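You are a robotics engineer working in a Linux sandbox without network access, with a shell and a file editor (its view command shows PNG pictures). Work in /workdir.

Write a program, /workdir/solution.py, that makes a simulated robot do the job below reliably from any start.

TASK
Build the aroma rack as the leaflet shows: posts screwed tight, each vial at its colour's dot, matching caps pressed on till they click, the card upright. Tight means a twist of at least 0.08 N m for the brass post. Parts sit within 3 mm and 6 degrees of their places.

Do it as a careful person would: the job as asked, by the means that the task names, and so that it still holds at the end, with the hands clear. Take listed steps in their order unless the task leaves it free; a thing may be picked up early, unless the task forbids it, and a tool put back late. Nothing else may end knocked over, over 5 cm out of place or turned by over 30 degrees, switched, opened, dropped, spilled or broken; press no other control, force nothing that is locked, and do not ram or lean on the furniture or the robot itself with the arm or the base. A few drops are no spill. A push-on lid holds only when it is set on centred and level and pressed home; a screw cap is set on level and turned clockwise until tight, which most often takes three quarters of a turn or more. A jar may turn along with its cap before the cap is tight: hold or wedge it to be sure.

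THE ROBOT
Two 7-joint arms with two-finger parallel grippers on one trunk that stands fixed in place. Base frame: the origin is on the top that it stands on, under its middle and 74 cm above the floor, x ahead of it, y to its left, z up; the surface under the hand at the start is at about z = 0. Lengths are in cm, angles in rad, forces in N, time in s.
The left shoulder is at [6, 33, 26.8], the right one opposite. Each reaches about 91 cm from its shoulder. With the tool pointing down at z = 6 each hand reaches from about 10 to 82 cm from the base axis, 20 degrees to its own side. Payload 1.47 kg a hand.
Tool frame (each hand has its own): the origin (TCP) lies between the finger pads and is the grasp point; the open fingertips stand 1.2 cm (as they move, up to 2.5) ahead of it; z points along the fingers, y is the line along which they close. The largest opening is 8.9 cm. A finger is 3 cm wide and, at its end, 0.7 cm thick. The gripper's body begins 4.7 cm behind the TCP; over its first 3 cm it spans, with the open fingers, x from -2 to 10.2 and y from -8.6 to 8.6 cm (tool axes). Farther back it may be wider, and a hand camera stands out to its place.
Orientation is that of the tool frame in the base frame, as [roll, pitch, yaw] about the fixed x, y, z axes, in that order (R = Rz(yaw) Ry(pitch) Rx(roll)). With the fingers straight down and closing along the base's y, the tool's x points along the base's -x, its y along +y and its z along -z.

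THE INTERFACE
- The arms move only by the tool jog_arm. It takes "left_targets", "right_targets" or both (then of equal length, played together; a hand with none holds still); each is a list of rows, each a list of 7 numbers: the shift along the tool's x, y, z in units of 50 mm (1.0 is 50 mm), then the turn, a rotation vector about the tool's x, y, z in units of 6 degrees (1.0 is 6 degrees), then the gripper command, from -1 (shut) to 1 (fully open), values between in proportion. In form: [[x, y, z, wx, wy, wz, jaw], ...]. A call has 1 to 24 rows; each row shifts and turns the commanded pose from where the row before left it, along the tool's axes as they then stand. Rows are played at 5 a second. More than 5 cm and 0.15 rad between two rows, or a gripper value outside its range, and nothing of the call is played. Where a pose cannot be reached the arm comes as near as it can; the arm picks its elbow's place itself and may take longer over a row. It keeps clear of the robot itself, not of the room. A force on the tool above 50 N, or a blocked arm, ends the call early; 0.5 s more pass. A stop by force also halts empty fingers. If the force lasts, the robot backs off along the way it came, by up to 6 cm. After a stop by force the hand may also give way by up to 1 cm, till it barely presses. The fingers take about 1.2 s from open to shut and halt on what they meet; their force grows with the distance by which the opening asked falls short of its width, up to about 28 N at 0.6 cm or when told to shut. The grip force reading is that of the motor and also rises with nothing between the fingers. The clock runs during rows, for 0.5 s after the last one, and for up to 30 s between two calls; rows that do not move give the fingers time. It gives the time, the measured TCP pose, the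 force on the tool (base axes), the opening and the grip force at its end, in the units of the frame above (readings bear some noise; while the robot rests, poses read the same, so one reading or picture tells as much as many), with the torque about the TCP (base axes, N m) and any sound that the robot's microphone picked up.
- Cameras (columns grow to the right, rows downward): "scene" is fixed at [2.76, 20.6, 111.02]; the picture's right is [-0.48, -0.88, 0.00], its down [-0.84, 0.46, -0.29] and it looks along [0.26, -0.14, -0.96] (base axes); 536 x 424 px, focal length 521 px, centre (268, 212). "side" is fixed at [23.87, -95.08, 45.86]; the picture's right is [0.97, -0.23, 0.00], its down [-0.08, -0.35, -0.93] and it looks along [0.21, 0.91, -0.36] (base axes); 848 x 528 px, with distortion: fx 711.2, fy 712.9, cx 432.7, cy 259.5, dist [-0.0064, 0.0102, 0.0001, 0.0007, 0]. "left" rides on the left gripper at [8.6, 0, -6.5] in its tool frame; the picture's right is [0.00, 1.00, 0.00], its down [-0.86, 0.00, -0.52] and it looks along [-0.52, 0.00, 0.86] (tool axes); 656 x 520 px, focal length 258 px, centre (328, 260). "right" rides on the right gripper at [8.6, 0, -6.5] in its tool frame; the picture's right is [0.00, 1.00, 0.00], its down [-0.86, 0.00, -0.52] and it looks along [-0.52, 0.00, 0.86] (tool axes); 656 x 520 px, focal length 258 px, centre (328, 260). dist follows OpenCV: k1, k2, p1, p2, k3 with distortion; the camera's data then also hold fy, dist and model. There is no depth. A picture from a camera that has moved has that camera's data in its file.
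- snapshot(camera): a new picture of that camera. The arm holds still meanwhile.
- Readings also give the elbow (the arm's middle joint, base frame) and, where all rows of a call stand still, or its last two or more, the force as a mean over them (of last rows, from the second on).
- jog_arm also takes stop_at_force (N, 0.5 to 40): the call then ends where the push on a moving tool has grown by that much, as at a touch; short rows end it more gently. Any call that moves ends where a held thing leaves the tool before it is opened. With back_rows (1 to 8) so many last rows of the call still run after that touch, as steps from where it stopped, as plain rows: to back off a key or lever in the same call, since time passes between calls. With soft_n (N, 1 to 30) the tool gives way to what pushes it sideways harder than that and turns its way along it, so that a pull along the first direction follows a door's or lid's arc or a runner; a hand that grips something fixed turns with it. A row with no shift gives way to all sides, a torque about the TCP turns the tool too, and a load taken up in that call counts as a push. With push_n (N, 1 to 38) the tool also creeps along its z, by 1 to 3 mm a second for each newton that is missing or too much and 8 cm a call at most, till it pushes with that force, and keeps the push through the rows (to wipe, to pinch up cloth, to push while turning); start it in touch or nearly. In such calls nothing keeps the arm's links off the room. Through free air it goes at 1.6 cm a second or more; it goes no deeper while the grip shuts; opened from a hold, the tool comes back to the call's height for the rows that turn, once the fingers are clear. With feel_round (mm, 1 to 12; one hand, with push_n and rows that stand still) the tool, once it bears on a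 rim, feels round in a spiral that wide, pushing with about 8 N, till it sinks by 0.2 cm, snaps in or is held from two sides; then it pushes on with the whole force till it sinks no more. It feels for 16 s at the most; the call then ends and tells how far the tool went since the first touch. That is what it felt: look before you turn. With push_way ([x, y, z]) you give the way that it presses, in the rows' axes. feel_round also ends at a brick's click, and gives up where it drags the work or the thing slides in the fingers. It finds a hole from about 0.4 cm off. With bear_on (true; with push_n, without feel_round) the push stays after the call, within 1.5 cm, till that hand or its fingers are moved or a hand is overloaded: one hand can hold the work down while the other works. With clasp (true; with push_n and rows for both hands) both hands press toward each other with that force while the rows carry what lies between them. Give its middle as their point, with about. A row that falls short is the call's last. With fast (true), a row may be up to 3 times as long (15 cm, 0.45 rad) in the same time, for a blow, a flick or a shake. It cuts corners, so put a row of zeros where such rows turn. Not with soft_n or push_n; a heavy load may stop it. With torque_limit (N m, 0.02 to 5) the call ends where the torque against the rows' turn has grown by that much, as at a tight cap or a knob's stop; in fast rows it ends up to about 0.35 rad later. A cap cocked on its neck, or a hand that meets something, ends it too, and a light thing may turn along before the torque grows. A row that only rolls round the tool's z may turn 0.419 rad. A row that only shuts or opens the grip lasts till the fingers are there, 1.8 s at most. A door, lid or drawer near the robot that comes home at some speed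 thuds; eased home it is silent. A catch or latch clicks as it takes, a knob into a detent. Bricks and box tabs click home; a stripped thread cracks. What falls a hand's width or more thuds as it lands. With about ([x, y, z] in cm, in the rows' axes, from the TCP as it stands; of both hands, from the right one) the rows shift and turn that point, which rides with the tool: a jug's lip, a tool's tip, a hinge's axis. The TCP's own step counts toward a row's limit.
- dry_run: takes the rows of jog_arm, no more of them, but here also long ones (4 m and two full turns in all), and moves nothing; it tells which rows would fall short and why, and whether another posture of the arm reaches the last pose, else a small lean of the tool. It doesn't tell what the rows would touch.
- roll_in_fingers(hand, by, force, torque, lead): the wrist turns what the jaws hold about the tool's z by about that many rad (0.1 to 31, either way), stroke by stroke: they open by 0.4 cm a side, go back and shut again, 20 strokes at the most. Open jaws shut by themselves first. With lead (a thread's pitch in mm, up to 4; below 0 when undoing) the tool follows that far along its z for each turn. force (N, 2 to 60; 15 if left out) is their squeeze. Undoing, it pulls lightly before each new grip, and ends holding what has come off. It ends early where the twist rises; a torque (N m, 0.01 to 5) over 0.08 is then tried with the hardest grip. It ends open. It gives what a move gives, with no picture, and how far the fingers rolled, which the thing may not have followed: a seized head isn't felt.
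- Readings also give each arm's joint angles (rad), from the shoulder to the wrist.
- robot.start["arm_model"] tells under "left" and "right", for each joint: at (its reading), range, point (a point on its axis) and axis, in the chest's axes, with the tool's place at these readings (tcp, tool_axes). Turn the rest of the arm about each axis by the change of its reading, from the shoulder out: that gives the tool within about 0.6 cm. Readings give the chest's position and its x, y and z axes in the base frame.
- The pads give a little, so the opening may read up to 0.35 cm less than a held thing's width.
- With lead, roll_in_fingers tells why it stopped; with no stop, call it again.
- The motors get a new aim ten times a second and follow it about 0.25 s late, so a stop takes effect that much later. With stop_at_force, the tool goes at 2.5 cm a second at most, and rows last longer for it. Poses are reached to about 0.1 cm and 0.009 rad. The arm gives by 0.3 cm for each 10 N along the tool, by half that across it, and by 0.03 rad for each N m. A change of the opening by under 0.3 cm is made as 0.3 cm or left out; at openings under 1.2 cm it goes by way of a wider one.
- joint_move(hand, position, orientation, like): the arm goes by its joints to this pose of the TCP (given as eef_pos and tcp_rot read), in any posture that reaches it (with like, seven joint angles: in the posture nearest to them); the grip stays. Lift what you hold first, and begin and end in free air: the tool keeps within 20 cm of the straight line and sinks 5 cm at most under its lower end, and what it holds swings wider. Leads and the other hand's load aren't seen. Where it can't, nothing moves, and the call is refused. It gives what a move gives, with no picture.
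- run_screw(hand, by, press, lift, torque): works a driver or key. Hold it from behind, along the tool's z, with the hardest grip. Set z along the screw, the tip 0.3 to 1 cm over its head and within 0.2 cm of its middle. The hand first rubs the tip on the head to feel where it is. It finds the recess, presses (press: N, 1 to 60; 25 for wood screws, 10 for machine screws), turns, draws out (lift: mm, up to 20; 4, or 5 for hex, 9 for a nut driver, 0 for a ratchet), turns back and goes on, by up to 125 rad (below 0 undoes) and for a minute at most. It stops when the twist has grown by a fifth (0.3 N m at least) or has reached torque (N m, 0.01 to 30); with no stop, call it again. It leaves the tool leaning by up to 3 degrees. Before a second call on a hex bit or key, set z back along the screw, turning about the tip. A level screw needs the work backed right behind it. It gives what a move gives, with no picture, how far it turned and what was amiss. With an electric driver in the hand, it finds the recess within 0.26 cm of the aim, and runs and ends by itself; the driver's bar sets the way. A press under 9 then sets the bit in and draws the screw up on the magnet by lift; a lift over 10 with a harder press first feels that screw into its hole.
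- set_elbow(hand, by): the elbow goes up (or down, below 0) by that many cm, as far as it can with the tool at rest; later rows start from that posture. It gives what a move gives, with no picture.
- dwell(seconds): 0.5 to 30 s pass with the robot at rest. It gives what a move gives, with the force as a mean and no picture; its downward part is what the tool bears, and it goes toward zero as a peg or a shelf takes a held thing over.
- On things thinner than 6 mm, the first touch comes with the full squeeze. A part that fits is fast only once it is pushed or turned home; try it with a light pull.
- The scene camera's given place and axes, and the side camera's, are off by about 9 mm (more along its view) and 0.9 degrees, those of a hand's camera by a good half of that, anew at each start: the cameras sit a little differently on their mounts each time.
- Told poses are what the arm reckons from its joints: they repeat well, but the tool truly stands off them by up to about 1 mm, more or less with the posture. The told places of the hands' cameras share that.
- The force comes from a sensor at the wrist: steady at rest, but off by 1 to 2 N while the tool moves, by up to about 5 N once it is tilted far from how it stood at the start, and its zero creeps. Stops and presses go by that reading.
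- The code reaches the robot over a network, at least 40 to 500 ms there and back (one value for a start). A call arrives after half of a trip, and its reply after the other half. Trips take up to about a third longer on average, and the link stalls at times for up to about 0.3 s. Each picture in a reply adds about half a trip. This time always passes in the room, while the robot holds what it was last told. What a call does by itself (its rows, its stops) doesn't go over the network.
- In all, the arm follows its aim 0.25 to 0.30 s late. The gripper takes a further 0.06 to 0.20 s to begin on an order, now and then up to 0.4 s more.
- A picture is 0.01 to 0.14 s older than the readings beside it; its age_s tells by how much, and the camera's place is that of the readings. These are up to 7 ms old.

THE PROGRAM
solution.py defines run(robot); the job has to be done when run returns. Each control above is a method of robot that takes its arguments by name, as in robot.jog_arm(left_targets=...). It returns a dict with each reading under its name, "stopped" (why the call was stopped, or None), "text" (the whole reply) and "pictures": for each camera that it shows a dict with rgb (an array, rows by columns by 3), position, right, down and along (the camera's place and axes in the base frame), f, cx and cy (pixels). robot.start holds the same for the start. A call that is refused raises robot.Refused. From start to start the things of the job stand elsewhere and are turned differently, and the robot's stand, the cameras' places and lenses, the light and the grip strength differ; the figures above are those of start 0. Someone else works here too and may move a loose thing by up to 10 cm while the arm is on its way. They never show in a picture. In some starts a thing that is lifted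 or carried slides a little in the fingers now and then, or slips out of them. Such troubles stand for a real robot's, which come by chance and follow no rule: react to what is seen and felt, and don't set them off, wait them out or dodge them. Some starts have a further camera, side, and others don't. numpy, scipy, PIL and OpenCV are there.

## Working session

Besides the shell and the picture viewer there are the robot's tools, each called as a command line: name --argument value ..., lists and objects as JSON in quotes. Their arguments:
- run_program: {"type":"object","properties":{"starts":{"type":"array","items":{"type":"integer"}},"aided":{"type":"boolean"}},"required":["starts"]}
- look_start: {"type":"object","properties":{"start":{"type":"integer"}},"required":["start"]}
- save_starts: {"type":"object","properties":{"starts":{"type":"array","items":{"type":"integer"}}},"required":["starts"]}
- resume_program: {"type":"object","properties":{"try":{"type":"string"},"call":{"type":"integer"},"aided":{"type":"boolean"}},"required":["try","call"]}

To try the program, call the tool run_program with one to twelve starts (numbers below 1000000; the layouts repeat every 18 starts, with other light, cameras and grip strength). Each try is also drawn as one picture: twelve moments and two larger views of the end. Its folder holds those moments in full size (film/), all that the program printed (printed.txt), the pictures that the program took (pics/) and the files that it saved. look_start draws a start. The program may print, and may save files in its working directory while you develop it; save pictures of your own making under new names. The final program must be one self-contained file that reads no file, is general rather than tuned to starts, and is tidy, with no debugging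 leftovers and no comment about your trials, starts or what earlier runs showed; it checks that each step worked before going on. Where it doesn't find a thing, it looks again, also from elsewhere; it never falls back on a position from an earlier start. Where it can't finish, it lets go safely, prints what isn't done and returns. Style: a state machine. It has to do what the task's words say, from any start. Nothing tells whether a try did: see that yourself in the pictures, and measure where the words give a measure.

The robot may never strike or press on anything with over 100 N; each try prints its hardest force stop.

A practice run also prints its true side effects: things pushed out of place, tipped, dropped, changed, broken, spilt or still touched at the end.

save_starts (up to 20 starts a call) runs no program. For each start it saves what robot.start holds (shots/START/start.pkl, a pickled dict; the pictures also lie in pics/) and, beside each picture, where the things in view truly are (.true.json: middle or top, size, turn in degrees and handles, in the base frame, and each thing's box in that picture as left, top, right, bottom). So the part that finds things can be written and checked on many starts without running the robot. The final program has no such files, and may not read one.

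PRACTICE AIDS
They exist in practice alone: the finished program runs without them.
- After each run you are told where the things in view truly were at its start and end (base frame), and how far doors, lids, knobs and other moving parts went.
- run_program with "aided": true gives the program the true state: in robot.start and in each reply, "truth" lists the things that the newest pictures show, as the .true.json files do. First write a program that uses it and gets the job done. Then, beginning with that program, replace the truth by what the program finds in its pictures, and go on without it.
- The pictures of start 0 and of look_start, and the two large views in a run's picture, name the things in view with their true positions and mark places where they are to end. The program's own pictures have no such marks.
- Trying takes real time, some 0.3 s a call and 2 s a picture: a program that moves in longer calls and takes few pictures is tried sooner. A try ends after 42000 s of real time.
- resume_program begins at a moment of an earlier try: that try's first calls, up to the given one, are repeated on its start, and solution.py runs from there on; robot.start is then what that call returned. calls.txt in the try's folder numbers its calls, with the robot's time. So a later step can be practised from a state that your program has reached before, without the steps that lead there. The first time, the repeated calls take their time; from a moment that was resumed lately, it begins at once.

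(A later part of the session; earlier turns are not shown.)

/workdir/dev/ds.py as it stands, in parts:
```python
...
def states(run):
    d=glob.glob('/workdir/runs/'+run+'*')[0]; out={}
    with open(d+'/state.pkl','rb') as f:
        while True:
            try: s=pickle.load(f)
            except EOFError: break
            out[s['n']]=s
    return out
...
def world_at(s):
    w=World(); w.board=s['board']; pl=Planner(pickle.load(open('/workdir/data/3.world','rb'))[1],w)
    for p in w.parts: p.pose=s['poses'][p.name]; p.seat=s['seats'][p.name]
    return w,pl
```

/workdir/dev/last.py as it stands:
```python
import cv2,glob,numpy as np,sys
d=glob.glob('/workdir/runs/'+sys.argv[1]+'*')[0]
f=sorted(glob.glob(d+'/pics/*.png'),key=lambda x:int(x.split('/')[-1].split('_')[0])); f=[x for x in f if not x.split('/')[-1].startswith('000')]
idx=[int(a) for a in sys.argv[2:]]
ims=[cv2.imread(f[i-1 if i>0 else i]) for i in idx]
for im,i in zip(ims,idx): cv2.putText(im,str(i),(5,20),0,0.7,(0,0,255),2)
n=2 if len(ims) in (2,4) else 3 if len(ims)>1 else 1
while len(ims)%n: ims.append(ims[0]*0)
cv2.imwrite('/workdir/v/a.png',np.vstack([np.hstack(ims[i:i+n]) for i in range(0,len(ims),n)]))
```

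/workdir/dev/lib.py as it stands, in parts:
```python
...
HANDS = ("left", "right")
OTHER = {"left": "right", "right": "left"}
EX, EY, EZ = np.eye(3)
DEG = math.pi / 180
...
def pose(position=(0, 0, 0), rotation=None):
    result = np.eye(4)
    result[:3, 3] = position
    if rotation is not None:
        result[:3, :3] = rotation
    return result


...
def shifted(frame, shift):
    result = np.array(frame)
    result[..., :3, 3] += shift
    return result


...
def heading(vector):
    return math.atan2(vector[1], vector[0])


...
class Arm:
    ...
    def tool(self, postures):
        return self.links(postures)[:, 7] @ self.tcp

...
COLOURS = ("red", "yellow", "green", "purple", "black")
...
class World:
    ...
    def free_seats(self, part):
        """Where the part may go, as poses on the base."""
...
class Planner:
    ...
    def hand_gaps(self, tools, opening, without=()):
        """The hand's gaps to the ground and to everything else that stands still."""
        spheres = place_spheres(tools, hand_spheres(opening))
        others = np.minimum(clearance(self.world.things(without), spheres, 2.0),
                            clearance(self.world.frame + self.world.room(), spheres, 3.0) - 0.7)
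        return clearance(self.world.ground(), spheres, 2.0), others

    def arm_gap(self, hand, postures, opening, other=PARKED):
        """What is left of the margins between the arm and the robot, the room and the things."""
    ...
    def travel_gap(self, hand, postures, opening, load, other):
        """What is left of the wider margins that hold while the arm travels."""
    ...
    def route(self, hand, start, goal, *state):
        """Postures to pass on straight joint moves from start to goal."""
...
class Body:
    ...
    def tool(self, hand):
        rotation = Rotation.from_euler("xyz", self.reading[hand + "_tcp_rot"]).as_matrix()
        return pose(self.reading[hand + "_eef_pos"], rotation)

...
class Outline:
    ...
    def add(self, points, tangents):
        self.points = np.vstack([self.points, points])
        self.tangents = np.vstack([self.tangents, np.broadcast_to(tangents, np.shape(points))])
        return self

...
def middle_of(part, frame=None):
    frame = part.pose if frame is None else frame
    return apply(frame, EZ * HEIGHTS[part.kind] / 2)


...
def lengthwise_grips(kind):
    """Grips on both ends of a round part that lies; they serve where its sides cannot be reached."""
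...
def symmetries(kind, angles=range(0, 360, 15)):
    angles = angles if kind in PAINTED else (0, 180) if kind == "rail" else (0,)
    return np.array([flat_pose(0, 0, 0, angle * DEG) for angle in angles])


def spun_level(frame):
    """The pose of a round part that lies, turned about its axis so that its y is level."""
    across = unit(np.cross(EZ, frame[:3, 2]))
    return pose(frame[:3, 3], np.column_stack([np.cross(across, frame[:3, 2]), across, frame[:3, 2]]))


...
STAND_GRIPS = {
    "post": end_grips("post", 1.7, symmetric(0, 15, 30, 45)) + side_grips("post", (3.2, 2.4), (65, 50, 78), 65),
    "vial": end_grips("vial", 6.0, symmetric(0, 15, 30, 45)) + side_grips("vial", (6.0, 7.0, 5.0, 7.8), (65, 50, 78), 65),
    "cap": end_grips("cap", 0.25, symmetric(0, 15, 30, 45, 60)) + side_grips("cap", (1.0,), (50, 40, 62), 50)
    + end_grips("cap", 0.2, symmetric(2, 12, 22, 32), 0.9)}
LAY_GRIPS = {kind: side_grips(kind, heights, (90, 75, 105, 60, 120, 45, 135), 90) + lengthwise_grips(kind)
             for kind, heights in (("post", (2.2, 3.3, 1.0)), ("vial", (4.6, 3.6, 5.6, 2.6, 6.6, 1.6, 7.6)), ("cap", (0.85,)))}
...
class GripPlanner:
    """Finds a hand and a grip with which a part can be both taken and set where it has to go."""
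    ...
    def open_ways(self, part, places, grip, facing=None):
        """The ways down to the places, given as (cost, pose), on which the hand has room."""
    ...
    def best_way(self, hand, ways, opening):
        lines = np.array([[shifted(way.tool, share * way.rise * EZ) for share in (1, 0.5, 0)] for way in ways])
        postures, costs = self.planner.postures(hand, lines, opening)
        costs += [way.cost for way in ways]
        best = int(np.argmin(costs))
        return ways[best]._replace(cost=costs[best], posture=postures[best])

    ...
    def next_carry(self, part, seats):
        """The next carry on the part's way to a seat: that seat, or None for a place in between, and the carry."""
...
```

```bash
cd /workdir; cat src/f_see.py; cat dev/note.py dev/tail.py dev/build.sh dev/log.sh dev/ed.py
```

```text
# ---------------------------------------------------------------------------------------------
# Pictures, and fitting the parts' outlines to their edges
# ---------------------------------------------------------------------------------------------

CHANNEL_WEIGHTS = np.array([1.0, 1.5, 1.5], np.float32)
CLEAR_EDGE = 2.0
# Each colour's hue in degrees, and the chroma from which it stands out from wood and board.
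HUES = {"red": (23, 9), "yellow": (93, 24), "green": (150, 3), "purple": (-50, 6)}
# How far, in cm, one round after the other of a fit looks for edges.
CLOSE = (0.15, 0.1, 0.06, 0.05, 0.05)
NEAR = (0.4, 0.3, 0.2) + CLOSE
WIDE = (1.2, 1.0, 0.8, 0.6, 0.5) + NEAR


def finger_solids(opening):
    """What the gripper hides of its own camera's picture, in the tool frame."""
    tip, pad = reach_of_tips(opening), opening / 2
    solids = [box((8.0, 30, 6), z=-10.5)]
    for side in (-1, 1):
        solids += [box((3.3, 0.95, 2.0), 0, side * (pad + 0.35), tip - 1.85),
                   box((3.5, 1.6, 4.0), 0, side * (pad + 0.65), tip - 5.3),
                   box((4.2, 6.5, 5.0), 0, side * (pad + 2.6), tip - 8.9)]
    return solids


class View:
    """A hand camera's picture; mounts holds what is known of how each camera sits off its place."""

    def __init__(self, picture, told, hand, tool, opening, mounts):
        self.told, self.hand, self.tool, self.mounts = told, hand, tool, mounts
        self.focus = float(picture["f"])
        self.centre = np.array([picture["cx"], picture["cy"]], float) - 0.5
        self.rgb = cv2.GaussianBlur(np.asarray(picture["rgb"])[:, :, :3].astype(np.float32) / 255, (0, 0), 0.7)
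        self.lab = cv2.cvtColor(self.rgb, cv2.COLOR_RGB2Lab) * CHANNEL_WEIGHTS
        self.size = np.array(self.rgb.shape[1::-1])
        self.fingers = [solid.moved(tool) for solid in finger_solids(opening)]
        pixels = np.mgrid[:self.size[0]:8, :self.size[1]:8].T
        rays = np.dstack([(pixels - self.centre) / self.focus, np.ones(pixels.shape[:2])])
        clear = self.shows(apply(self.frame, 40 * rays.reshape(-1, 3)), border=-1).reshape(pixels.shape[:2])
        self.clear = cv2.erode(clear.astype(np.float32), None)

    @property
    def frame(self):
        return self.told @ self.mounts[self.hand]

    def likeness(self, colour):
        """How much each pixel looks like the colour, from 0 to 1."""
        light, a, b = cv2.split(self.lab / CHANNEL_WEIGHTS)
        warmth = np.log((self.rgb[..., 0] + self.rgb[..., 1] + 0.06) / (2 * self.rgb[..., 2] + 0.06))
        if colour == "warm":
            terms = [warmth + 0.3]
        elif colour == "brass":
            usual = np.median(warmth[::8, ::8][(self.clear > 0) & (b[::8, ::8] > np.percentile(b[::8, ::8], 30))])
            terms = [(warmth - usual - 0.12) / 0.3, (b - 1.3 * np.abs(a)) / 5]
        elif colour == "black":
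            terms = [(7 - b) / 4, (b + 14) / 4, (8 - np.abs(a)) / 4, (62 - light) / 15]
        else:
            hue, least = HUES[colour]
            cos, sin = math.cos(hue * DEG), math.sin(hue * DEG)
            terms = [(a * cos + b * sin - 1.5 * np.abs(b * cos - a * sin) - least) / 10]
        return np.clip(np.min(terms, 0), 0, 1)

    def project(self, points):
        local = apply(inverse(self.frame), points)
        return self.centre + self.focus * local[..., :2] / np.maximum(local[..., 2:], 0.1)

    def shows(self, points, solids=(), border=4):
        pixels, eye = self.project(points), self.frame[:3, 3]
        shown = ((pixels > border) & (pixels < self.size - 1 - border)).all(-1)
        for solid in (*solids, *self.fingers):
            if shown.any():
                shown[shown] = ~solid.hides(points[shown], eye)
        return shown

    @staticmethod
    def read(image, pixels):
        """The image's values at a two-dimensional array of pixels."""
        return cv2.remap(image, pixels.astype(np.float32), None, cv2.INTER_LINEAR, borderMode=cv2.BORDER_REPLICATE)

    def edges(self, points, tangents, reach):
        """Looks across each stretch of outline: its normal, and the offset and strength of the edge."""
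        pixels = self.project(points)
        along = unit(self.project(points + 0.01 * tangents) - pixels)
        across = along[:, ::-1] * (1, -1)
        steps = np.arange(-math.ceil(reach) - 2, math.ceil(reach) + 2.1, 0.5)
        line = pixels[:, None] + steps[:, None] * across[:, None]
        profile = sum(self.read(self.lab, line + shift * along[:, None]) for shift in (-1.2, 0, 1.2)) / 3
        slope = np.linalg.norm(profile[:, 4:] - profile[:, :-4], axis=-1) / 2
        before, middle, after = slope[:, :-2], slope[:, 1:-1], slope[:, 2:]
        offsets = steps[3:-3] + 0.25 * (after - before) / np.maximum(2 * middle - before - after, 1e-6)
        strength = middle ** 2 / (middle ** 2 + CLEAR_EDGE ** 2) * np.sqrt(middle / (slope.max(1)[:, None] + 1e-6))
        strength *= (middle >= before) & (middle > after)
        best = np.argmax(strength * np.exp(-(steps[3:-3] / reach) ** 2), 1)
        rows = np.arange(len(points))
        return across, np.clip(offsets[rows, best], -reach - 1, reach + 1), strength[rows, best]


class Outline:
    """The edges of a shape, as points with tangents; those of round sides depend on the eye."""

    def __init__(self, solids, spacing):
        self.solids, self.spacing = solids, spacing
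        self.points, self.tangents, self.sides = np.zeros((0, 3)), np.zeros((0, 3)), []

    def add(self, points, tangents):
        self.points = np.vstack([self.points, points])
        self.tangents = np.vstack([self.tangents, np.broadcast_to(tangents, np.shape(points))])
        return self

    def spread(self, start, end):
        count = max(1, round(length(end - start) / self.spacing))
        return start + (np.arange(count)[:, None] + 0.5) / count * (end - start)

    def line(self, start, end):
        start, end = np.array(start, float), np.array(end, float)
        return self.add(self.spread(start, end), unit(end - start))

    def rectangle(self, size, x, y, z):
        corners = np.array([(-1, -1, 0), (1, -1, 0), (1, 1, 0), (-1, 1, 0)]) * (size[0] / 2, size[1] / 2, 0)
        for start, end in zip(corners, np.roll(corners, 1, 0)):
            self.line(start + (x, y, z), end + (x, y, z))
        return self

    def uprights(self, size):
        for x, y in itertools.product((-size[0] / 2, size[0] / 2), (-size[1] / 2, size[1] / 2)):
            self.line((x, y, 0), (x, y, size[2]))
        return self.rectangle(size, 0, 0, 0)

    def circles(self, radius, xs, y, z):
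        count = max(10, round(2 * math.pi * radius / min(self.spacing, 0.45)))
        outward = np.array([level(angle) for angle in np.arange(count) * 2 * math.pi / count])
        for x in xs:
            self.add(radius * outward + (x, y, z), np.cross(EZ, outward))
        return self

    def drum(self, radius, low, high, ends=(0, 1)):
        self.sides.append((radius, self.spread(low * EZ, high * EZ)))
        for end in ends:
            self.circles(radius, [0], 0, (low, high)[end])
        return self

    def joined(self, other, shift):
        """This outline together with another, which is shifted."""
        both = Outline(self.solids + [solid.moved(pose(shift)) for solid in other.solids], self.spacing)
        return both.add(self.points, self.tangents).add(other.points + shift, other.tangents)

    def seen(self, frame, view, hiders=()):
        """The points and tangents, in the base frame, that the view shows of the shape."""
        points, tangents = [self.points], [self.tangents]
        eye = apply(inverse(frame), view.frame[:3, 3])
        for radius, axis in self.sides:
            if length(eye[:2]) > 1.5 * radius:
                for side in (-1, 1):
                    points.append(axis + radius * level(heading(eye) + side * math.acos(radius / length(eye[:2]))))
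                    tangents.append(np.tile(EZ, (len(axis), 1)))
        points, tangents = apply(frame, np.vstack(points)), np.vstack(tangents) @ frame[:3, :3].T
        shown = view.shows(points, [*hiders, *(solid.moved(frame) for solid in self.solids)])
        return points[shown], tangents[shown]


def board_outline():
    outline = Outline([], 1.0).rectangle(BOARD, 0, 0, BOARD_TOP)
    for x, y in BOARD_RINGS:
        outline.circles(RING_RADIUS, [x], y, BOARD_TOP + RING_HEIGHT)
    return outline


OUTLINES = {
    "board": board_outline(),
    "base": Outline(SHAPES["base"], 0.8).rectangle(BASE, 0, 0, BASE[2])
    .circles(HOLE_RADIUS, ROW_X + HOLES, ROW_Y, BASE[2]).circles(DOT_RIM_RADIUS, ROW_X + HOLES, DOT_Y, DOT_Z)
    .circles(DOT_RADIUS, ROW_X + HOLES, DOT_Y, DOT_Z).rectangle(HOLDER, SLOT_X, ROW_Y, BASE[2] + HOLDER[2]),
    "rail": Outline(SHAPES["rail"], 0.6).rectangle(RAIL, 0, 0, RAIL[2]).circles(HOLE_RADIUS, HOLES, 0, RAIL[2])
    .circles(PIN_HOLE_RADIUS, (-PIN_HOLE_X, PIN_HOLE_X), 0, RAIL[2]),
    "card": Outline(SHAPES["card"], 0.3).rectangle(CARD, 0, 0, CARD[2]).uprights(CARD),
    "post": Outline(SHAPES["post"], 0.2).drum(POST_RADIUS, 0, POST_SHOULDER)
    .drum(PIN_RADIUS, POST_SHOULDER, PIN_TOP, []).circles(0.2, [0], 0, POST_LENGTH),
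    "vial": Outline(SHAPES["vial"], 0.2).drum(VIAL_RADIUS, *BAND).drum(STOPPER_RADIUS, *STOPPER),
    "cap": Outline(SHAPES["cap"], 0.2).drum(CAP_RADIUS, 0, CAP_RIM)}
OUTLINES["rack"] = OUTLINES["base"].joined(OUTLINES["rail"], (ROW_X, ROW_Y, BASE[2] + POST_SHOULDER))


def fit(outline, frame, views, doubt, reaches=NEAR, pivot=None, hiders=(), calibrate=None):
    """Moves an outline onto the edges in the views; gives its pose.

    doubt says how far the pose may be off along and about the axes of the pivot.  With calibrate,
    the doubt of the cameras' mounts, these are corrected as well.
    """
    pivot = pose(frame[:3, 3]) if pivot is None else pivot
    mounts = views[0].mounts
    hands = sorted({view.hand for view in views}) if calibrate is not None else []
    prior = np.concatenate([doubt] + [calibrate] * len(hands)) ** -2.0
    total = np.concatenate([np.zeros(6)] + [[*mounts[h][:3, 3], *turn_vector(mounts[h][:3, :3])] for h in hands])
    in_pivot = inverse(pivot) @ frame
    for distance in reaches:
        normal, pull = np.diag(prior), -prior * total
        for view in views:
            points, tangents = outline.seen(frame, view, hiders)
            if len(points) < 4:
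                continue
            camera = view.frame
            local = apply(inverse(camera), points)
            reach = float(np.clip(distance * view.focus / local[:, 2].mean(), 1.5, 20))
            across, offsets, strength = view.edges(points, tangents, reach)
            slope = np.column_stack([across, -(across * local[:, :2]).sum(1) / local[:, 2]])
            slope *= view.focus / local[:, 2:]
            turned = slope @ camera[:3, :3].T @ pivot[:3, :3]
            rows = np.zeros((len(points), len(prior)))
            rows[:, :6] = np.hstack([turned, np.cross(apply(inverse(pivot), points) - total[:3], turned)])
            if hands:
                first = 6 + 6 * hands.index(view.hand)
                rows[:, first:first + 6] = -np.hstack([slope, np.cross(local, slope)])
            weights = strength / (1 + (2 * offsets / reach) ** 2) / (0.6 * reach) ** 2
            normal += rows.T @ (weights[:, None] * rows)
            pull += rows.T @ (weights * offsets)
        total = total + np.linalg.solve(normal, pull)
        frame = pivot @ twist(total[:6]) @ in_pivot
        for index, hand in enumerate(hands, 1):
            mounts[hand] = twist(total[6 * index:6 * index + 6])
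    return frame


def support(outline, frame, views, hiders=()):
    """How well edges bear out the outline, from 0 to 1, and in how many whole views' worth."""
    found, count = 0.0, 0
    for view in views:
        points, tangents = outline.seen(frame, view, hiders)
        if len(points) >= 4:
            _, offsets, strength = view.edges(points, tangents, 2.0)
            found += (strength * np.exp(-offsets ** 2 / 2)).sum()
            count += len(points)
    return found / max(count, 1), count / len(outline.points)

import pickle, os, sys
np.set_printoptions(precision=2, suppress=True, linewidth=200)
TRUTH = {}
NAMES = dict(zip(COLOURS, ('cherry', 'lemon', 'mint', 'violet', 'pepper')))
class Spy:
    def __init__(self, robot):
        self._r = robot; self.start = robot.start; self.Refused = robot.Refused; self.n = 0; self.t = 0; self.pics = 0
        TRUTH['spy'] = self
    def __getattr__(self, name):
        f = getattr(self._r, name)
        def g(**k):
            self.n += 1; self.pics += name == 'snapshot'
            try: r = f(**k)
            except self.Refused as e:
                if name == 'joint_move':
                    b = TRUTH['eyes'].body
                    note('REFUSED', k['hand'], 'from', b.posture(k['hand']), 'like', np.array(k['like']), 'at', np.array(k['position']), 'other', b.posture(OTHER[k['hand']]), b.opening(k['hand']))
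                raise
            self.t = r.get('t', self.t)
            if r.get('truth'): TRUTH['now'] = r['truth']
            if name == 'snapshot' and 'eyes' in TRUTH:
                e = TRUTH['eyes']; h = k['camera']; p = dict(r['pictures'][h]); p['rgb'] = cv2.imencode('.png', np.asarray(p['rgb']))[1]
                with open('state.pkl', 'ab') as f_:
                    pickle.dump(dict(n=self.pics, hand=h, pic=p, mounts=dict(e.mounts), tfc=e.tool_from_camera[h], opening=e.body.opening(h), board=e.world.board,
                        poses={q.name: q.pose for q in e.world.parts}, seats={q.name: q.seat for q in e.world.parts}, truth=r.get('truth'), load=e.body.load[h] and (e.body.load[h][0].name, e.body.load[h][1]),
                        q={x: e.body.posture(x) for x in HANDS}), f_)
            return r
        return g
def note(*a, part=None, frame=None):
    extra = ''
    if part is not None and 'now' in TRUTH:
        name = {'vial': NAMES.get(part.colour), 'cap': part.colour}.get(part.kind, part.kind)
        c = middle_of(part, frame)
        ts = [t for t in TRUTH['now'] if name in t['name']]
        if ts:
            t = min(ts, key=lambda t: length(c - t['centre'])); extra = f"| err {c - t['centre']} tilt {t['tilt']} est {tilt(frame)/DEG:.1f}"
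            if a[0] == 'in hand':
                b = TRUTH['eyes'].body; h = [h for h in HANDS if b.load[h]][0]; extra += f" true in hand {apply(inverse(b.tool(h)), t['centre'])}"
    s = TRUTH.get('spy')
    if s is None: return
    with open('log.txt', 'a') as f_:
        print(' '.join(str(y) for y in [f'[{s.n} {s.t:.0f}s p{s.pics}]', *[f'{x:.2f}' if isinstance(x, (float, np.floating)) else x for x in a], extra]).replace('\n', ''), file=f_)

def sound(body):
    known = ('left_', 'right_', 'chest', 't:')
    return ' | '.join(l for l in body.reading['text'].splitlines() if not l.startswith(known) and not l.startswith('stopped in row'))

def run(robot):
    job = Job(Spy(robot)); TRUTH['eyes'] = job.eyes
    job.run(); note('END')
#!/bin/bash
# build.sh dev | final | file
cd /workdir; cat src/[a-z]_*.py dev/note.py > dev/lib.py
if [ "$1" = final ]; then python dev/strip.py; elif [ "$1" = dev ]; then cat dev/lib.py dev/tail.py > solution.py; else cat dev/lib.py $1 > solution.py; fi
python -c "import ast;ast.parse(open('solution.py').read())"
#!/bin/bash
# log.sh RUN [pattern to drop]
cat /workdir/runs/$1*/printed.txt /workdir/runs/$1*/log.txt 2>/dev/null | grep -a '^\[' | sed -e 's/ | err/ E/; s/np.float64//g; s/\(left\|right\) joints allow a turn about the tool.s z of: [^]]*]//; s/  */ /g; s/\[ /[/g; s/the commanded pose .*//' | cut -c1-210
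def sub(p,a,b,n=1):
    p='/workdir/src/'+p+'.py'; s=open(p).read(); assert a in s,(p,a); open(p,'w').write(s.replace(a,b,n))
def cut(p,a,z,b):
    """replace from a up to (not including) z"""
    p='/workdir/src/'+p+'.py'; s=open(p).read(); i=s.index(a); j=s.index(z,i+1) if z else len(s); open(p,'w').write(s[:i]+b+s[j:])
```

```bash
cd /workdir; ls runs/ | tail -30; dev/log.sh 024_start380 | grep -n -A32 'PLAN card' | head -60
```

```text
020_start0
020_start15
020_start3
020_start4
021_start360
021_start361
021_start362
021_start363
021_start364
021_start365
021_start366
021_start367
021_start368
021_start369
021_start370
021_start372
022_start0
023_start363
024_start379
024_start380
024_start381
024_start383
024_start384
024_start386
024_start387
024_start389
024_start391
024_start392
024_start394
024_start395
231:[512 1008s p144] PLAN card seat right 0.61 0.00 0.32 6.00 
232-[517 1019s p145] confirm card 0.79 [-0. 0.01 0. ] E [-0.08 -0.07 0.08] tilt 0 est 0.6
233-[520 1024s p146] confirm card 0.75 [-0. 0.01 0. ] E [-0.08 -0.06 0.08] tilt 0 est 0.6
234-[521 1026s p146] grip 0.23 24.30 [1.41 -0.93 1.15] 
235-[522 1026s p147] in hand 0.79 [0. 0.03 0. ] [-0.07 -0.01 0.06] 0.23 E [-0.09 -0.06 0.07] tilt 0 est 0.5 true in hand [0.03 0.07 4.61]
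236-[525 1029s p148] in hand 0.51 [-0. 0.02 0. ] [-0.12 -0.03 0.05] 0.23 E [-0.13 -0.09 1.57] tilt 0 est 0.5 true in hand [0.07 0.13 6.09]
237-[528 1032s p149] in hand 0.59 [-0. 0.01 0. ] [-0.08 -0. 0.03] 0.23 E [0.01 -0.12 1.61] tilt 0 est 0.2 true in hand [0.09 -0.02 6.12]
238-[528 1032s p149] confirm base 0.83 [0.01 -0.04 0. ] E [0.03 -0.04 -0.55] tilt 0 est 0.1
239-[530 1037s p150] in hand 0.66 [-0. 0. -0.] [-0.02 -0. 0.06] 0.23 E [0.05 -0.13 1.55] tilt 0 est 0.1 true in hand [0.09 -0.05 6.08]
240-[530 1037s p150] confirm base 0.59 [-0.02 -0.01 0. ] E [0.01 -0.06 -0.55] tilt 0 est 0.1
241-[532 1040s p150] lowered ((0.0), (0.0)) [0.03 0.07 1.55] [1.2 -0.9 1.7] 
242-[533 1040s p151] in hand 0.72 [0. -0. 0.] [0.04 0.01 0.03] 0.23 E [0.04 -0.1 1.62] tilt 0 est 0.2 true in hand [0.06 -0.06 6.13]
243-[536 1043s p151] lowered ((0.1), (0.0)) [-0.02 -0.07 1.56] [1.9 -1.2 2. ] 
244-[537 1043s p152] in hand 0.46 [-0. 0. 0.] [-0.02 -0.01 -0.01] 0.23 E [-0.05 -0.1 1.61] tilt 0 est 0.5 true in hand [0.08 0.04 6.14]
245-[540 1046s p152] lowered ((-0.1), (0.0)) [0.01 0.05 1.57] [2. 0.7 1.8] 
246-[541 1046s p153] in hand 0.51 [-0. 0.01 0. ] [-0.08 -0.02 0.04] 0.23 E [0. -0.04 1.62] tilt 1 est 0.5 true in hand [0.03 0.01 6.15]
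247-[544 1050s p153] lowered ((0.0), (0.1)) [-0.01 0.03 1.54] [1.6 -0.3 1.4] 
248-[545 1050s p154] in hand 0.71 [0. -0.01 0. ] [0.09 0.02 -0.03] 0.23 E [0. -0.02 1.62] tilt 0 est 0.3 true in hand [-0. -0.02 6.12]
249-[548 1053s p154] lowered ((0.0), (-0.1)) [0.04 -0.02 1.54] [1.6 -0.6 1.8] 
250-[549 1053s p155] in hand 0.43 [-0. 0. -0.] [-0.02 -0.01 -0.01] 0.23 E [-0.09 -0.06 1.6 ] tilt 1 est 0.4 true in hand [0.03 0.08 6.12]
251-[552 1057s p155] lowered ((0.2), (0.0)) [-0.02 -0.05 1.57] [1.5 -1.5 1.7] 
252-[553 1057s p156] in hand 0.50 [-0. 0.01 -0. ] [-0.07 -0.01 0.04] 0.23 E [-0.02 -0.02 1.6 ] tilt 0 est 0.3 true in hand [-0.04 0.03 6.15]
253-[556 1060s p156] lowered ((-0.2), (0.0)) [-0.02 0.15 1.55] [1.6 0.5 2. ] 
254-[557 1060s p157] in hand 0.70 [0. -0. 0.] [0.01 0.01 0.02] 0.23 E [0.02 -0.06 1.62] tilt 0 est 0.3 true in hand [0.03 -0. 6.13]
255-[560 1064s p157] lowered ((0.0), (0.2)) [-0. -0.11 1.56] [1.4 0.9 1.9] 
256-[561 1064s p158] in hand 0.62 [0. -0.02 0. ] [0.09 0.03 -0.05] 0.23 E [0.09 -0.08 1.61] tilt 1 est 0.6 true in hand [0.09 -0.06 6.14]
257-[564 1067s p158] lowered ((0.0), (-0.2)) [0.03 -0.01 1.54] [1.6 -0.9 1.6] 
258-[565 1067s p159] in hand 0.44 [-0. 0. 0.] [-0.02 -0.01 -0.01] 0.26 E [-0.05 -0.11 1.62] tilt 1 est 0.6 true in hand [0.08 0.06 6.13]
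259-[566 1068s p159] TROUBLE insert the card does not go down to its place 
260-[570 1073s p160] in hand 0.65 [0. -0.01 -0.01] [0.05 0.02 -0.03] 0.23 E [-0.02 -0.07 1.9 ] tilt 0 est 0.4 true in hand [0.07 0.01 6.41]
261-[571 1076s p160] lowered ((0.0), (0.0)) [0.03 -0.01 3. ] [0.9 -1.2 1.8] 
262-[572 1076s p161] in hand 0.34 [0. -0. -0.01] [-0.01 0.01 -0.02] 0.23 E [0.09 -0.05 1.93] tilt 2 est 0.5 true in hand [0.04 -0.1 6.42]
263-[574 1078s p161] lowered ((0.1), (0.0)) [0.05 -0.1 3. ] [1.3 -0.9 1.5] 
--
281:[745 1314s p210] PLAN card seat left 1.91 0.00 0.42 6.00 
282-[751 1325s p211] confirm card 0.44 [-0.33 0.03 -0. ] E [-4.6 0.25 3.9 ] tilt 102 est 1.3
283-[754 1331s p212] confirm card 0.37 [-0.04 0.01 -0. ] E [-4.62 0.26 3.89] tilt 102 est 1.1
284-[755 1332s p212] grip 0.00 20.30 [0.34 -0.56 0.62] 
285-[755 1332s p212] TROUBLE take the card is not between the fingers 
286-[763 1343s p214] confirm card 0.10 [-0.01 -0.08 -0.01] E [-4.59 0.21 3.89] tilt 102 est 1.3
287-[818 1426s p231] visit the left arm has no free way 
288-[883 1521s p249] visit the right arm has no free way 
289:[902 1553s p253] PLAN card seat right 2.57 0.75 0.46 6.00 
290-[907 1563s p254] confirm card 0.28 [-0.32 -0.35 -0. ] E [-4.56 -0.09 3.9 ] tilt 102 est 1.3
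291-[907 1563s p254] TROUBLE take the card is not at its place 
292-[913 1570s p256] confirm card 0.28 [0.06 -0.3 -0. ] E [-4.29 0.1 3.88] tilt 102 est 3.7
293:[1049 1773s p295] PLAN card seat left 3.23 0.75 0.48 6.00 
294-[1054 1780s p296] confirm card 0.46 [-0.3 -0. 0. ] E [-4.64 0.2 3.9 ] tilt 102 est 1.6
295-[1057 1786s p297] confirm card 0.41 [-0.03 0.23 0. ] E [-4.65 0.43 3.9 ] tilt 102 est 1.3
296-[1059 1788s p297] grip 0.00 22.40 [0.43 -0.26 0.84] 
297-[1059 1788s p297] TROUBLE take the card is not between the fingers 
298-[1067 1799s p299] confirm card 0.25 [0.01 -0.12 -0. ] E [-4.55 0.35 3.9 ] tilt 102 est 1.1
299-[1122 1882s p316] visit the left arm has no free way 
300:[1207 2009s p338] PLAN card seat right 3.26 0.00 0.46 6.00 
301-[1213 2020s p339] confirm card 0.25 [-0.21 -0.24 0. ] E [-4.57 0.12 3.9 ] tilt 102 est 1.9
302-[1213 2020s p339] TROUBLE take the card is not at its place 
303-[1219 2026s p341] confirm card 0.23 [0.05 -0.39 -0. ] E [-4.36 0.02 3.89] tilt 102 est 2.7
304-[1272 2104s p358] visit the left arm has no free way 
305:[1358 2235s p380] PLAN card seat left 4.43 0.00 1.95 6.00 
306-[1364 2245s p381] confirm card 0.45 [-0.31 0.04 0. ] E [-4.61 0.28 3.9 ] tilt 102 est 1.4
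```

```bash
cd /workdir; for r in runs/02[234]_*; do echo "$r: $(dev/log.sh $(basename $r) | grep -A8 'PLAN card' | grep -E 'grip|in hand' | head -3 | sed -e 's/.*true in hand//; s/^\[[^]]*\]//' | tr '\n' ' ')"; done
```

```text
runs/022_start0: 
runs/023_start363: 
runs/024_start379:  grip 0.23 24.40 [-0.05 -0.86 0.11]   [0.06 -0. 4.58]  [0.05 0.07 4.58] 
runs/024_start380:  grip 0.23 24.30 [1.41 -0.93 1.15]   [0.03 0.07 4.61]  [0.07 0.13 6.09] 
runs/024_start381: 
runs/024_start383:  grip 0.23 24.20 [0.42 1.01 0.36]   [0.1 0.04 4.53]  [0.06 -0.05 4.48] 
runs/024_start384:  grip 0.23 24.60 [-0.22 0.45 1.46]   [-0.07 0.04 4.54]  [-0.06 -0.01 4.47] 
runs/024_start386:  grip 0.28 24.60 [-0.23 -0.62 -0.2 ]   [0.07 0.02 4.55]  [0.03 0.01 4.54] 
runs/024_start387:  grip 0.24 24.50 [-0.56 -0.43 -0.15]   [0.04 0.03 4.57]  [-0.01 -0.01 4.52] 
runs/024_start389:  grip 0.23 25.20 [0.21 -0.48 -0.65]   [-0. -0.04 4.51]  [-0.03 -0.01 4.54] 
runs/024_start391:  grip 0.28 24.30 [-1.2 0.73 0.26]   [0.12 -0.07 4.57]  [0.11 -0.07 6.67] 
runs/024_start392: 
runs/024_start394: 
runs/024_start395:  grip 0.25 25.00 [0.32 -1.27 0.13]   [0.07 0.02 4.58]  [-0.03 -0.02 4.58] 
```

```bash
cd /workdir; dev/log.sh 024_start381 | grep -v -E 'confirm|in hand' | head -40; echo; dev/log.sh 024_start392 | grep -v -E 'confirm|in hand' | head -24; cat dev/t26.py dev/t27.py dev/ds.py
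```

```text
[19 29s p6] board 0.65 0.53 
[39 60s p12] board 0.63 0.38 
[79 114s p24] calibrated 0.72 12 [-0.54 -0.55 -0.23 -0.1 -0.1 -0.51] [0.31 0.28 0.44 -0.73 -0.49 -0.41] E [-0.02 -0. -0.55] tilt 0 est 0.1
[85 151s p26] PLAN post 1 [[-0. 0. 1. ] [40.62 18.12 0.9 ]] left 2.89 1.20 1.13 6.00 
[95 170s p28] grip 1.60 28.30 [-0.31 0.07 0.09] 
[100 172s p30] REFUSED left from [1.27 0.28 0.05 2.19 -0.74 0.41 -1.84] like [1.48 0.68 -0.91 1.63 -0.26 1.91 2.31] at [41.21 15.94 23.5 ] other [1.62 0.19 -1.69 0.7 -0.03 1.7 0.01] 1.60 
[107 186s p31] lowered ((0.0), (0.0)) [0.04 0.02 0.1 ] [-0.7 -0.2 0.7] 
[110 189s p32] PLAN post 1 seat right 0.54 0.00 0.27 6.00 
[119 205s p34] grip 1.60 27.50 [-0.17 0.37 -0.24] 
[130 218s p38] lowered ((0.0), (0.0)) [-0.03 0.07 0.36] [-0.1 0.2 0.1] 
[131 287s p38] roll fingers rolled: 19.722 | strokes: 7 [-0.11 -0.25 -0.19] 
[132 321s p38] roll fingers rolled: 4.957 | strokes: 4 | stopped: the twist at the wrist rose to the torque asked for [-0.07 -0.24 -0.33] 
[136 326s p39] verify 0.78 [-0. 0.01 0.08] E [-0.03 -0.04 0.16] tilt 0 est 0.1
[143 334s p41] detect post 2 0.71 [12.24 29.22 0.84] E [-0.05 0.05 0. ] tilt 90 est 90.8
[145 340s p41] REFUSED right from [1.85 -0.18 -0.84 2.4 0.23 1.53 -0.21] like [1.98 -0.53 -1.48 2.59 0.98 2.15 -1.66] at [10.49 -12.26 40.47] other [1.57 0.18 -1.62 0.69 -0.05 1.71 0.02] 8.87 
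[153 349s p43] TROUBLE plan the post 2 cannot be gripped 
[155 355s p43] END 

[19 34s p6] board 0.59 0.42 
[39 71s p12] board 0.57 0.33 
[79 136s p24] calibrated 0.65 12 [0.33 -0.38 -0.52 0.2 -0.44 0.29] [-0.61 0.38 0.51 0.15 -0.32 0.03] E [0.03 -0.02 -0.53] tilt 0 est 0.1
[79 136s p24] detect green vial 0.49 [33.84 25.93 0.91] E [-0.11 -0.18 -0.04] tilt 0 est 0.5
[79 136s p24] detect black vial 0.46 [30.81 33.21 0.84] E [-0.13 0.05 -0.11] tilt 0 est 1.0
[79 136s p24] detect post 2 0.49 [14.24 23.7 1.74] E [0.27 0.11 -0.18] tilt 105 est 106.9
[85 175s p26] PLAN post 1 [[0. 1. 0. ] [39.76 -17.78 1.69]] left 2.38 1.20 0.87 6.00 
[95 197s p28] grip 1.56 27.70 [-0.16 0.1 0.32] 
[104 212s p31] lowered ((0.0), (0.0)) [-0.04 0.04 -0.12] [-0.4 0.9 0.7] 
[113 227s p34] PLAN post 1 [[-0. 0. 1. ] [39.74 -14.98 0.9 ]] right 0.87 0.00 0.32 10.77 
[122 247s p36] grip 1.56 28.20 [0.22 0.44 0.48] 
[127 252s p38] REFUSED right from [0.82 0.03 -0.13 2.23 -0.35 1.18 -0.69] like [1.46 0.83 -0.83 1.6 -0.14 1.84 2.37] at [40.31 -12.79 16.19] other [1.58 0.19 -1.66 0.69 -0.03 1.7 0.01] 1.56 
[133 267s p39] lowered ((0.0), (0.0)) [0.04 0.03 0.29] [-0.1 0.9 0.9] 
[136 271s p40] PLAN post 1 seat right 0.54 0.00 0.27 11.88 
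[144 291s p42] grip 1.56 27.90 [0.14 0.29 0.72] 
[155 307s p46] lowered ((0.0), (0.0)) [0.02 0.01 0.36] [0.1 0.3 1.2] 
[156 372s p46] roll fingers rolled: 20.001 | strokes: 7 [-0.15 -0.06 -0.26] 
[157 406s p46] roll fingers rolled: 4.835 | strokes: 4 | stopped: the twist at the wrist rose to the torque asked for [-0.17 -0.09 -0.3 ] 
[161 414s p47] verify 0.84 [-0.02 0.02 0.03] E [0.06 0.02 0.09] tilt 0 est 0.1
[165 420s p48] visit the right arm has no free way 
[169 429s p49] PLAN post 2 [[-0.71 -0.71 -0. ] [41.66 -13. 1.69]] right 3.43 1.80 0.95 6.00 
[169 429s p49] TROUBLE take the right arm has no free way 
[173 442s p50] visit the right arm has no free way 
[173 442s p50] visit the right arm has no free way 
from ds import *
S=states(sys.argv[1]); n=int(sys.argv[2]); s0=S[n-4]; s=S[n]
w,pl=world_at(s0); gp=GripPlanner(pl); w.dots=list(COLOURS)
name=s['load'][0]; part=[p for p in w.parts if p.name==name][0]
seat,c=gp.next_carry(part,w.free_seats(part))
print(c.hand,'pick',c.pick.posture,'place',c.place.posture, c.place.tool[:3,3], c.place.tool[:3,2])
print('q',s['q'])
h=c.hand; arm=pl.arms[h]; print(arm.low,arm.high)
part.pose=s['poses'][name]
r=pl.route(h,s['q'][h],c.place.posture,1.55,(part,s['load'][1]),s['q'][OTHER[h]])
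print('start',s['q'][h],arm.tool(s['q'][h][None])[0][:3,3])
for q in r: print(q,arm.tool(q[None])[0][:3,3],arm.tool(q[None])[0][:3,2])
from ds import *
S=states(sys.argv[1]); n=int(sys.argv[2]); s=S[n]; name=sys.argv[3]
w,pl=world_at(s); gp=GripPlanner(pl)
# dots from later seats
last=S[max(S)]; dots=[None]*5
for c in COLOURS:
    st=last['seats'][c+' vial']
    if st is not None: dots[int(round((st[0,3]-ROW_X)/4.4))+2]=c
rest=[c for c in COLOURS if c not in dots]; w.dots=[d or rest.pop() for d in dots]
part=[p for p in w.parts if p.name==name][0]
if s['load']: pass
seat,c=gp.next_carry(part,w.free_seats(part))
print(c.hand,'pick',c.pick.posture,c.pick.tool[:3,3],'place',c.place.posture, c.place.tool[:3,3], c.place.tool[:3,2])
print('q',s['q'])
h=c.hand; arm=pl.arms[h]; o=OTHER[h]
if pl.arms[o].tool(s['q'][o][None])[0][2,3]<55:
    print('park',o); 
    for q in [s['q'][o]]+pl.route(o,s['q'][o],PARKED,8.9,None,s['q'][h]): print(q,pl.arms[o].tool(q[None])[0][:3,3])
r=pl.route(h,s['q'][h],c.pick.posture,8.9,None,PARKED)
print('start',s['q'][h],arm.tool(s['q'][h][None])[0][:3,3])
for q in r: print(q,arm.tool(q[None])[0][:3,3],arm.tool(q[None])[0][:3,2])
import sys,pickle,time; sys.path.insert(0,'/workdir/dev')
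from lib import *
from viz import tile
np.set_printoptions(precision=2,suppress=True,linewidth=220)
ALL=list(range(18))+[108,115]
def load(s):
    d=pickle.load(open(f'/workdir/data/{s}.pkl','rb')); mounts={h:np.eye(4) for h in HANDS}; views=[]
    for l in d['log']:
        p=dict(l['pic']); p['rgb']=cv2.imdecode(p['rgb'],1)
        v=View(p,camera_pose(p),l['cam'],l['tool'],l['opening'],mounts); v.tag=l['tag']; v.raw=p['rgb']; views.append(v)
    return views,d['truth'],d['start']
def get(truth,name): return [t for t in truth if name in t['name']]
def draw(v,items,scale=2,crop=None,hiders=()):
    im=cv2.resize(np.ascontiguousarray(v.raw[:,:,::-1]),None,fx=scale,fy=scale,interpolation=cv2.INTER_CUBIC)
    allp=[]
    for o,f in items:
        P,T=o.seen(f,v,hiders)
        for u in v.project(P):
            allp.append(u); cv2.circle(im,tuple(np.round(((u+0.5)*scale-0.5)*16).astype(int)),14,(0,255,0),-1,cv2.LINE_AA,4)
    if crop is not None:
        c=(v.project(np.array(crop[0],float))+0.5)*scale
        im=cv2.getRectSubPix(im,(crop[1],crop[1] if len(crop)<3 else crop[2]),tuple(map(float,np.round(c))))
    return im
def vortho(v,frame,xr,yr,res=0.02,grid=1):
    import viz
    return viz.ortho(v.raw,frame[:3,3],frame[:3,0],frame[:3,1],xr,yr,res,grid,pr=v.project)
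def loadcal(s):
    views,truth,start=load(s); m,F=pickle.load(open(f'/workdir/data/{s}.cal','rb')); views[0].mounts.update(m)
    w=World(); b=get(truth,'board')[0]; w.board=flat_pose(*b['centre'][:2],0,(b['yaw']+90)*DEG); w.base.pose=F
    return views,truth,w,start
import glob
def states(run):
    d=glob.glob('/workdir/runs/'+run+'*')[0]; out={}
    with open(d+'/state.pkl','rb') as f:
        while True:
            try: s=pickle.load(f)
            except EOFError: break
            out[s['n']]=s
    return out
def view_of(s,mounts=None):
    p=dict(s['pic']); p['rgb']=cv2.imdecode(p['rgb'],1); told=camera_pose(p)
    v=View(p,told,s['hand'],told@s['tfc'],s['opening'],mounts or s['mounts']); v.raw=p['rgb']; return v
def world_at(s):
    w=World(); w.board=s['board']; pl=Planner(pickle.load(open('/workdir/data/3.world','rb'))[1],w)
    for p in w.parts: p.pose=s['poses'][p.name]; p.seat=s['seats'][p.name]
    return w,pl
```

```bash
cd /workdir/dev; cat > t31.py <<'E'
from ds import *
S=states(sys.argv[1]); n=int(sys.argv[2]); s=S[n]; name=sys.argv[3]
w,pl=world_at(s); gp=GripPlanner(pl); w.dots=list(COLOURS)
part=[p for p in w.parts if p.name==name][0]
print('pose',part.pose[:3,3],part.pose[:3,2],'board',w.board[:3,3],heading(w.board[:3,0])/DEG)
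print('q',s['q'])
for label,grips in (('stand',STAND_GRIPS[part.kind]),('lay',LAY_GRIPS[part.kind])):
    for g in sorted(grips,key=lambda g:g.cost):
        picks=gp.open_ways(part,[(0.0,part.pose)],g)
        if picks:
            out=[]
            for h in HANDS:
                b=gp.best_way(h,picks,g.opening)
                out.append((h,round(b.cost,2),b.posture, b.tool[:3,2]) if b.cost<np.inf else (h,'inf'))
            print(label,round(g.cost,2),g.tool[:3,3],g.tool[:3,2],len(picks),out)
E
python t31.py 024_start381 43 'post 2' | head -70; python last.py 024_start381 42 43
```

```text
pose [12.24 29.22  0.84] [-0.71 -0.7  -0.01] board [30.79  2.18  0.  ] 0.0799052069747792
q {'left': array([ 1.57,  0.18, -1.62,  0.69, -0.05,  1.71,  0.02]), 'right': array([ 1.34,  0.12, -0.02,  2.28,  0.84,  0.5 , -1.48])}
```

View /workdir/v/a.png

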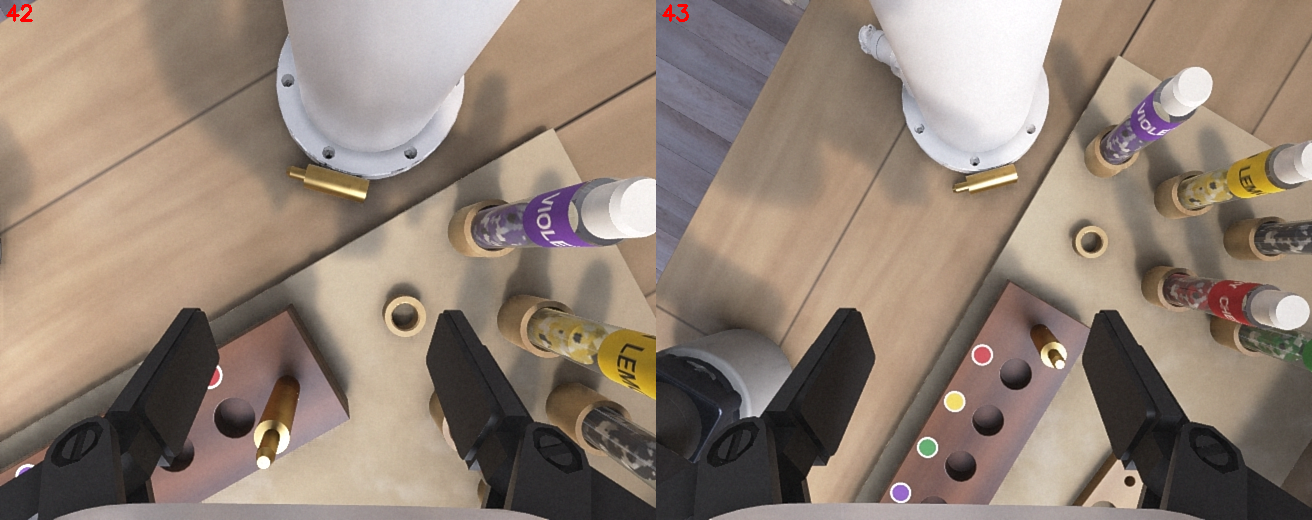

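```bash
cd /workdir/dev; cat > t32.py <<'E'
from ds import *
S=states(sys.argv[1]); n=int(sys.argv[2]); s=S[n]; name=sys.argv[3]
w,pl=world_at(s); gp=GripPlanner(pl); w.dots=list(COLOURS)
part=[p for p in w.parts if p.name==name][0]
print(middle_of(part), [ (t['name'],t['centre']) for t in s['truth'] if 'post' in t['name']])
for g in lengthwise_grips('post'):
    frames = spun_level(part.pose) @ symmetries(part.kind, np.add.outer((0, 180), (0, 7, -7, 15, -15,25,-25)).ravel())
    tools=frames@g.tool
    ok=tools[:,2,2]<-0.15
    line=np.stack([shifted(tools[ok],h*EZ) for h in (0,1,2.2,3.5,5,7)],1)
    gr,ot=pl.hand_gaps(line,g.opening,[part])
    print(g.cost,g.tool[:3,3],g.opening,'\n  ',gr.min(1),ot.min(1))
E
python t32.py 024_start381 43 'post 2'; for r in 020_start3 021_start363 023_start363; do ./log.sh $r | grep -E 'detect post|PLAN post|TROUBLE' | head -8; echo; done
```

```text
[10.25 27.25  0.8 ] [('brass post', [10.3, 27.2, 0.8]), ('brass post', [20.6, 18.6, 5.9])]
1.5 [-1.55  0.    2.8 ] 7.199999999999999 
   [ 0.44  0.34  0.34  0.14  0.14 -0.08 -0.08] [-2.21 -3.98 -0.86 -5.96 -0.34 -8.25 -0.64]
2.4 [-1.55  0.    2.8 ] 6.199999999999999 
   [ 0.27  0.1   0.1  -0.09 -0.09 -0.3  -0.3 ] [-2.21 -3.98 -0.86 -5.96 -0.59 -8.25 -0.64]
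1.5 [-1.55  0.    2.8 ] 7.199999999999999 
   [ 0.44  0.34  0.34  0.14  0.14 -0.08 -0.08] [-5.69 -5.26 -6.66 -5.96 -6.55 -8.25 -4.77]
2.4 [-1.55  0.    2.8 ] 6.199999999999999 
   [ 0.27  0.1   0.1  -0.09 -0.09 -0.3  -0.3 ] [-5.69 -5.26 -6.66 -5.96 -6.55 -8.25 -4.77]
2.0 [-1.7  1.   2.8] 7.199999999999999 
   [-0.12  0.18 -0.25  0.49 -0.21  0.47 -0.37] [-1.21 -3.01  0.15 -5.04 -0.76 -7.47 -1.5 ]
2.9 [-1.7  1.   2.8] 6.199999999999999 
   [ 0.09  0.09  0.12  0.31 -0.21  0.25 -0.59] [-1.21 -3.01  0.15 -5.04 -0.76 -7.47 -1.5 ]
2.0 [-1.7  1.   2.8] 7.199999999999999 
   [-0.12  0.18 -0.25  0.49 -0.21  0.47 -0.37] [-6.59 -5.7  -6.82 -5.28 -5.64 -7.47 -3.82]
2.9 [-1.7  1.   2.8] 6.199999999999999 
   [ 0.09  0.09  0.12  0.31 -0.21  0.25 -0.59] [-6.59 -5.7  -6.82 -5.28 -5.64 -7.47 -3.82]
2.0 [-1.7 -1.   2.8] 7.199999999999999 
   [ 0.66  0.36  0.61  0.03  0.55 -0.37  0.47] [-3.21 -4.98 -1.84 -6.95 -0.28 -8.81 -0.15]
2.9 [-1.7 -1.   2.8] 6.199999999999999 
   [ 0.42  0.12  0.37 -0.21  0.31 -0.59  0.25] [-3.21 -4.98 -1.84 -6.95 -0.55 -8.81 -0.46]
2.0 [-1.7 -1.   2.8] 7.199999999999999 
   [ 0.66  0.36  0.61  0.03  0.55 -0.37  0.47] [-5.32 -5.42 -5.8  -6.95 -6.9  -8.81 -5.58]
2.9 [-1.7 -1.   2.8] 6.199999999999999 
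   [ 0.42  0.12  0.37 -0.21  0.31 -0.59  0.25] [-5.32 -5.42 -5.8  -6.95 -6.9  -8.81 -5.58]
[212 364s p64] TROUBLE locate the red cap is nowhere to be seen 

[108 195s p32] PLAN post 1 [[-0. -0. 1. ]
[120 212s p36] TROUBLE set_down joint_move was refused: it found no way there; nothing moved 
[140 240s p42] PLAN post 1 [[-0. 0. 1. ]
[152 260s p46] TROUBLE set_down joint_move was refused: it found no way there; nothing moved 
[172 288s p52] PLAN post 1 [[-0. 0. 1. ]
[185 309s p56] TROUBLE set_down joint_move was refused: it found no way there; nothing moved 
[205 337s p62] PLAN post 1 [[-0. 0. 1. ]
[217 357s p66] TROUBLE set_down joint_move was refused: it found no way there; nothing moved 
```

```bash
cd /workdir/dev; cat > t33.py <<'E'
from ds import *
S=states(sys.argv[1]); n=int(sys.argv[2]); s=S[n]; name=sys.argv[3]
w,pl=world_at(s); gp=GripPlanner(pl); w.dots=list(COLOURS)
part=[p for p in w.parts if p.name==name][0]
seat,c=gp.next_carry(part,w.free_seats(part))
h=c.hand; arm=pl.arms[h]
print(h,'pick',c.pick.posture,c.pick.tool[:3,3],c.pick.tool[:3,2],c.pick.tool[:3,0],c.pick.rise)
print('q',s['q'], arm.tool(s['q'][h][None])[0][:3,3])
ends=np.array([s['q'][h],c.pick.posture]); st=(8.9,None,s['q'][OTHER[h]])
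print(pl.travel_gap(h,ends,*st), pl.arm_gap(h,ends,8.9,st[2]), pl.arm_gap(h,ends,8.9))
line=ends[0]+np.linspace(0,1,21)[:,None]*(ends[1]-ends[0]); print(pl.travel_gap(h,line,*st))
for k in range(3):
    t=time.time()
    try: print(pl.route(h,*ends,*st))
    except NoWay as e: print(e)
    print(time.time()-t)
E
python t33.py 024_start392 49 'post 2'; python last.py 024_start392 48 49
```

```text
right pick [1.29 0.6  0.   1.62 0.51 1.15 0.96] [12.19 23.56  3.4 ] [-0.47 -0.03 -0.88] [ 0.88  0.06 -0.47] 6.0
q {'left': array([ 1.59,  0.19, -1.66,  0.69, -0.03,  1.7 ,  0.01]), 'right': array([1.42, 0.31, 0.02, 2.  , 0.26, 0.64, 2.29])} [11.44 23.74 13.18]
[-0.32 -2.65] [ 1.18 -1.15] [ 1.18 -1.15]
[-0.32 -0.24 -0.17 -0.1  -0.04  0.02  0.07  0.12  0.12 -0.12 -0.36 -0.61 -0.86 -1.11 -1.35 -1.6  -1.83 -2.06 -2.27 -2.47 -2.65]
the right arm has no free way
0.6578390598297119
the right arm has no free way
0.44246578216552734
the right arm has no free way
0.4148998260498047
```

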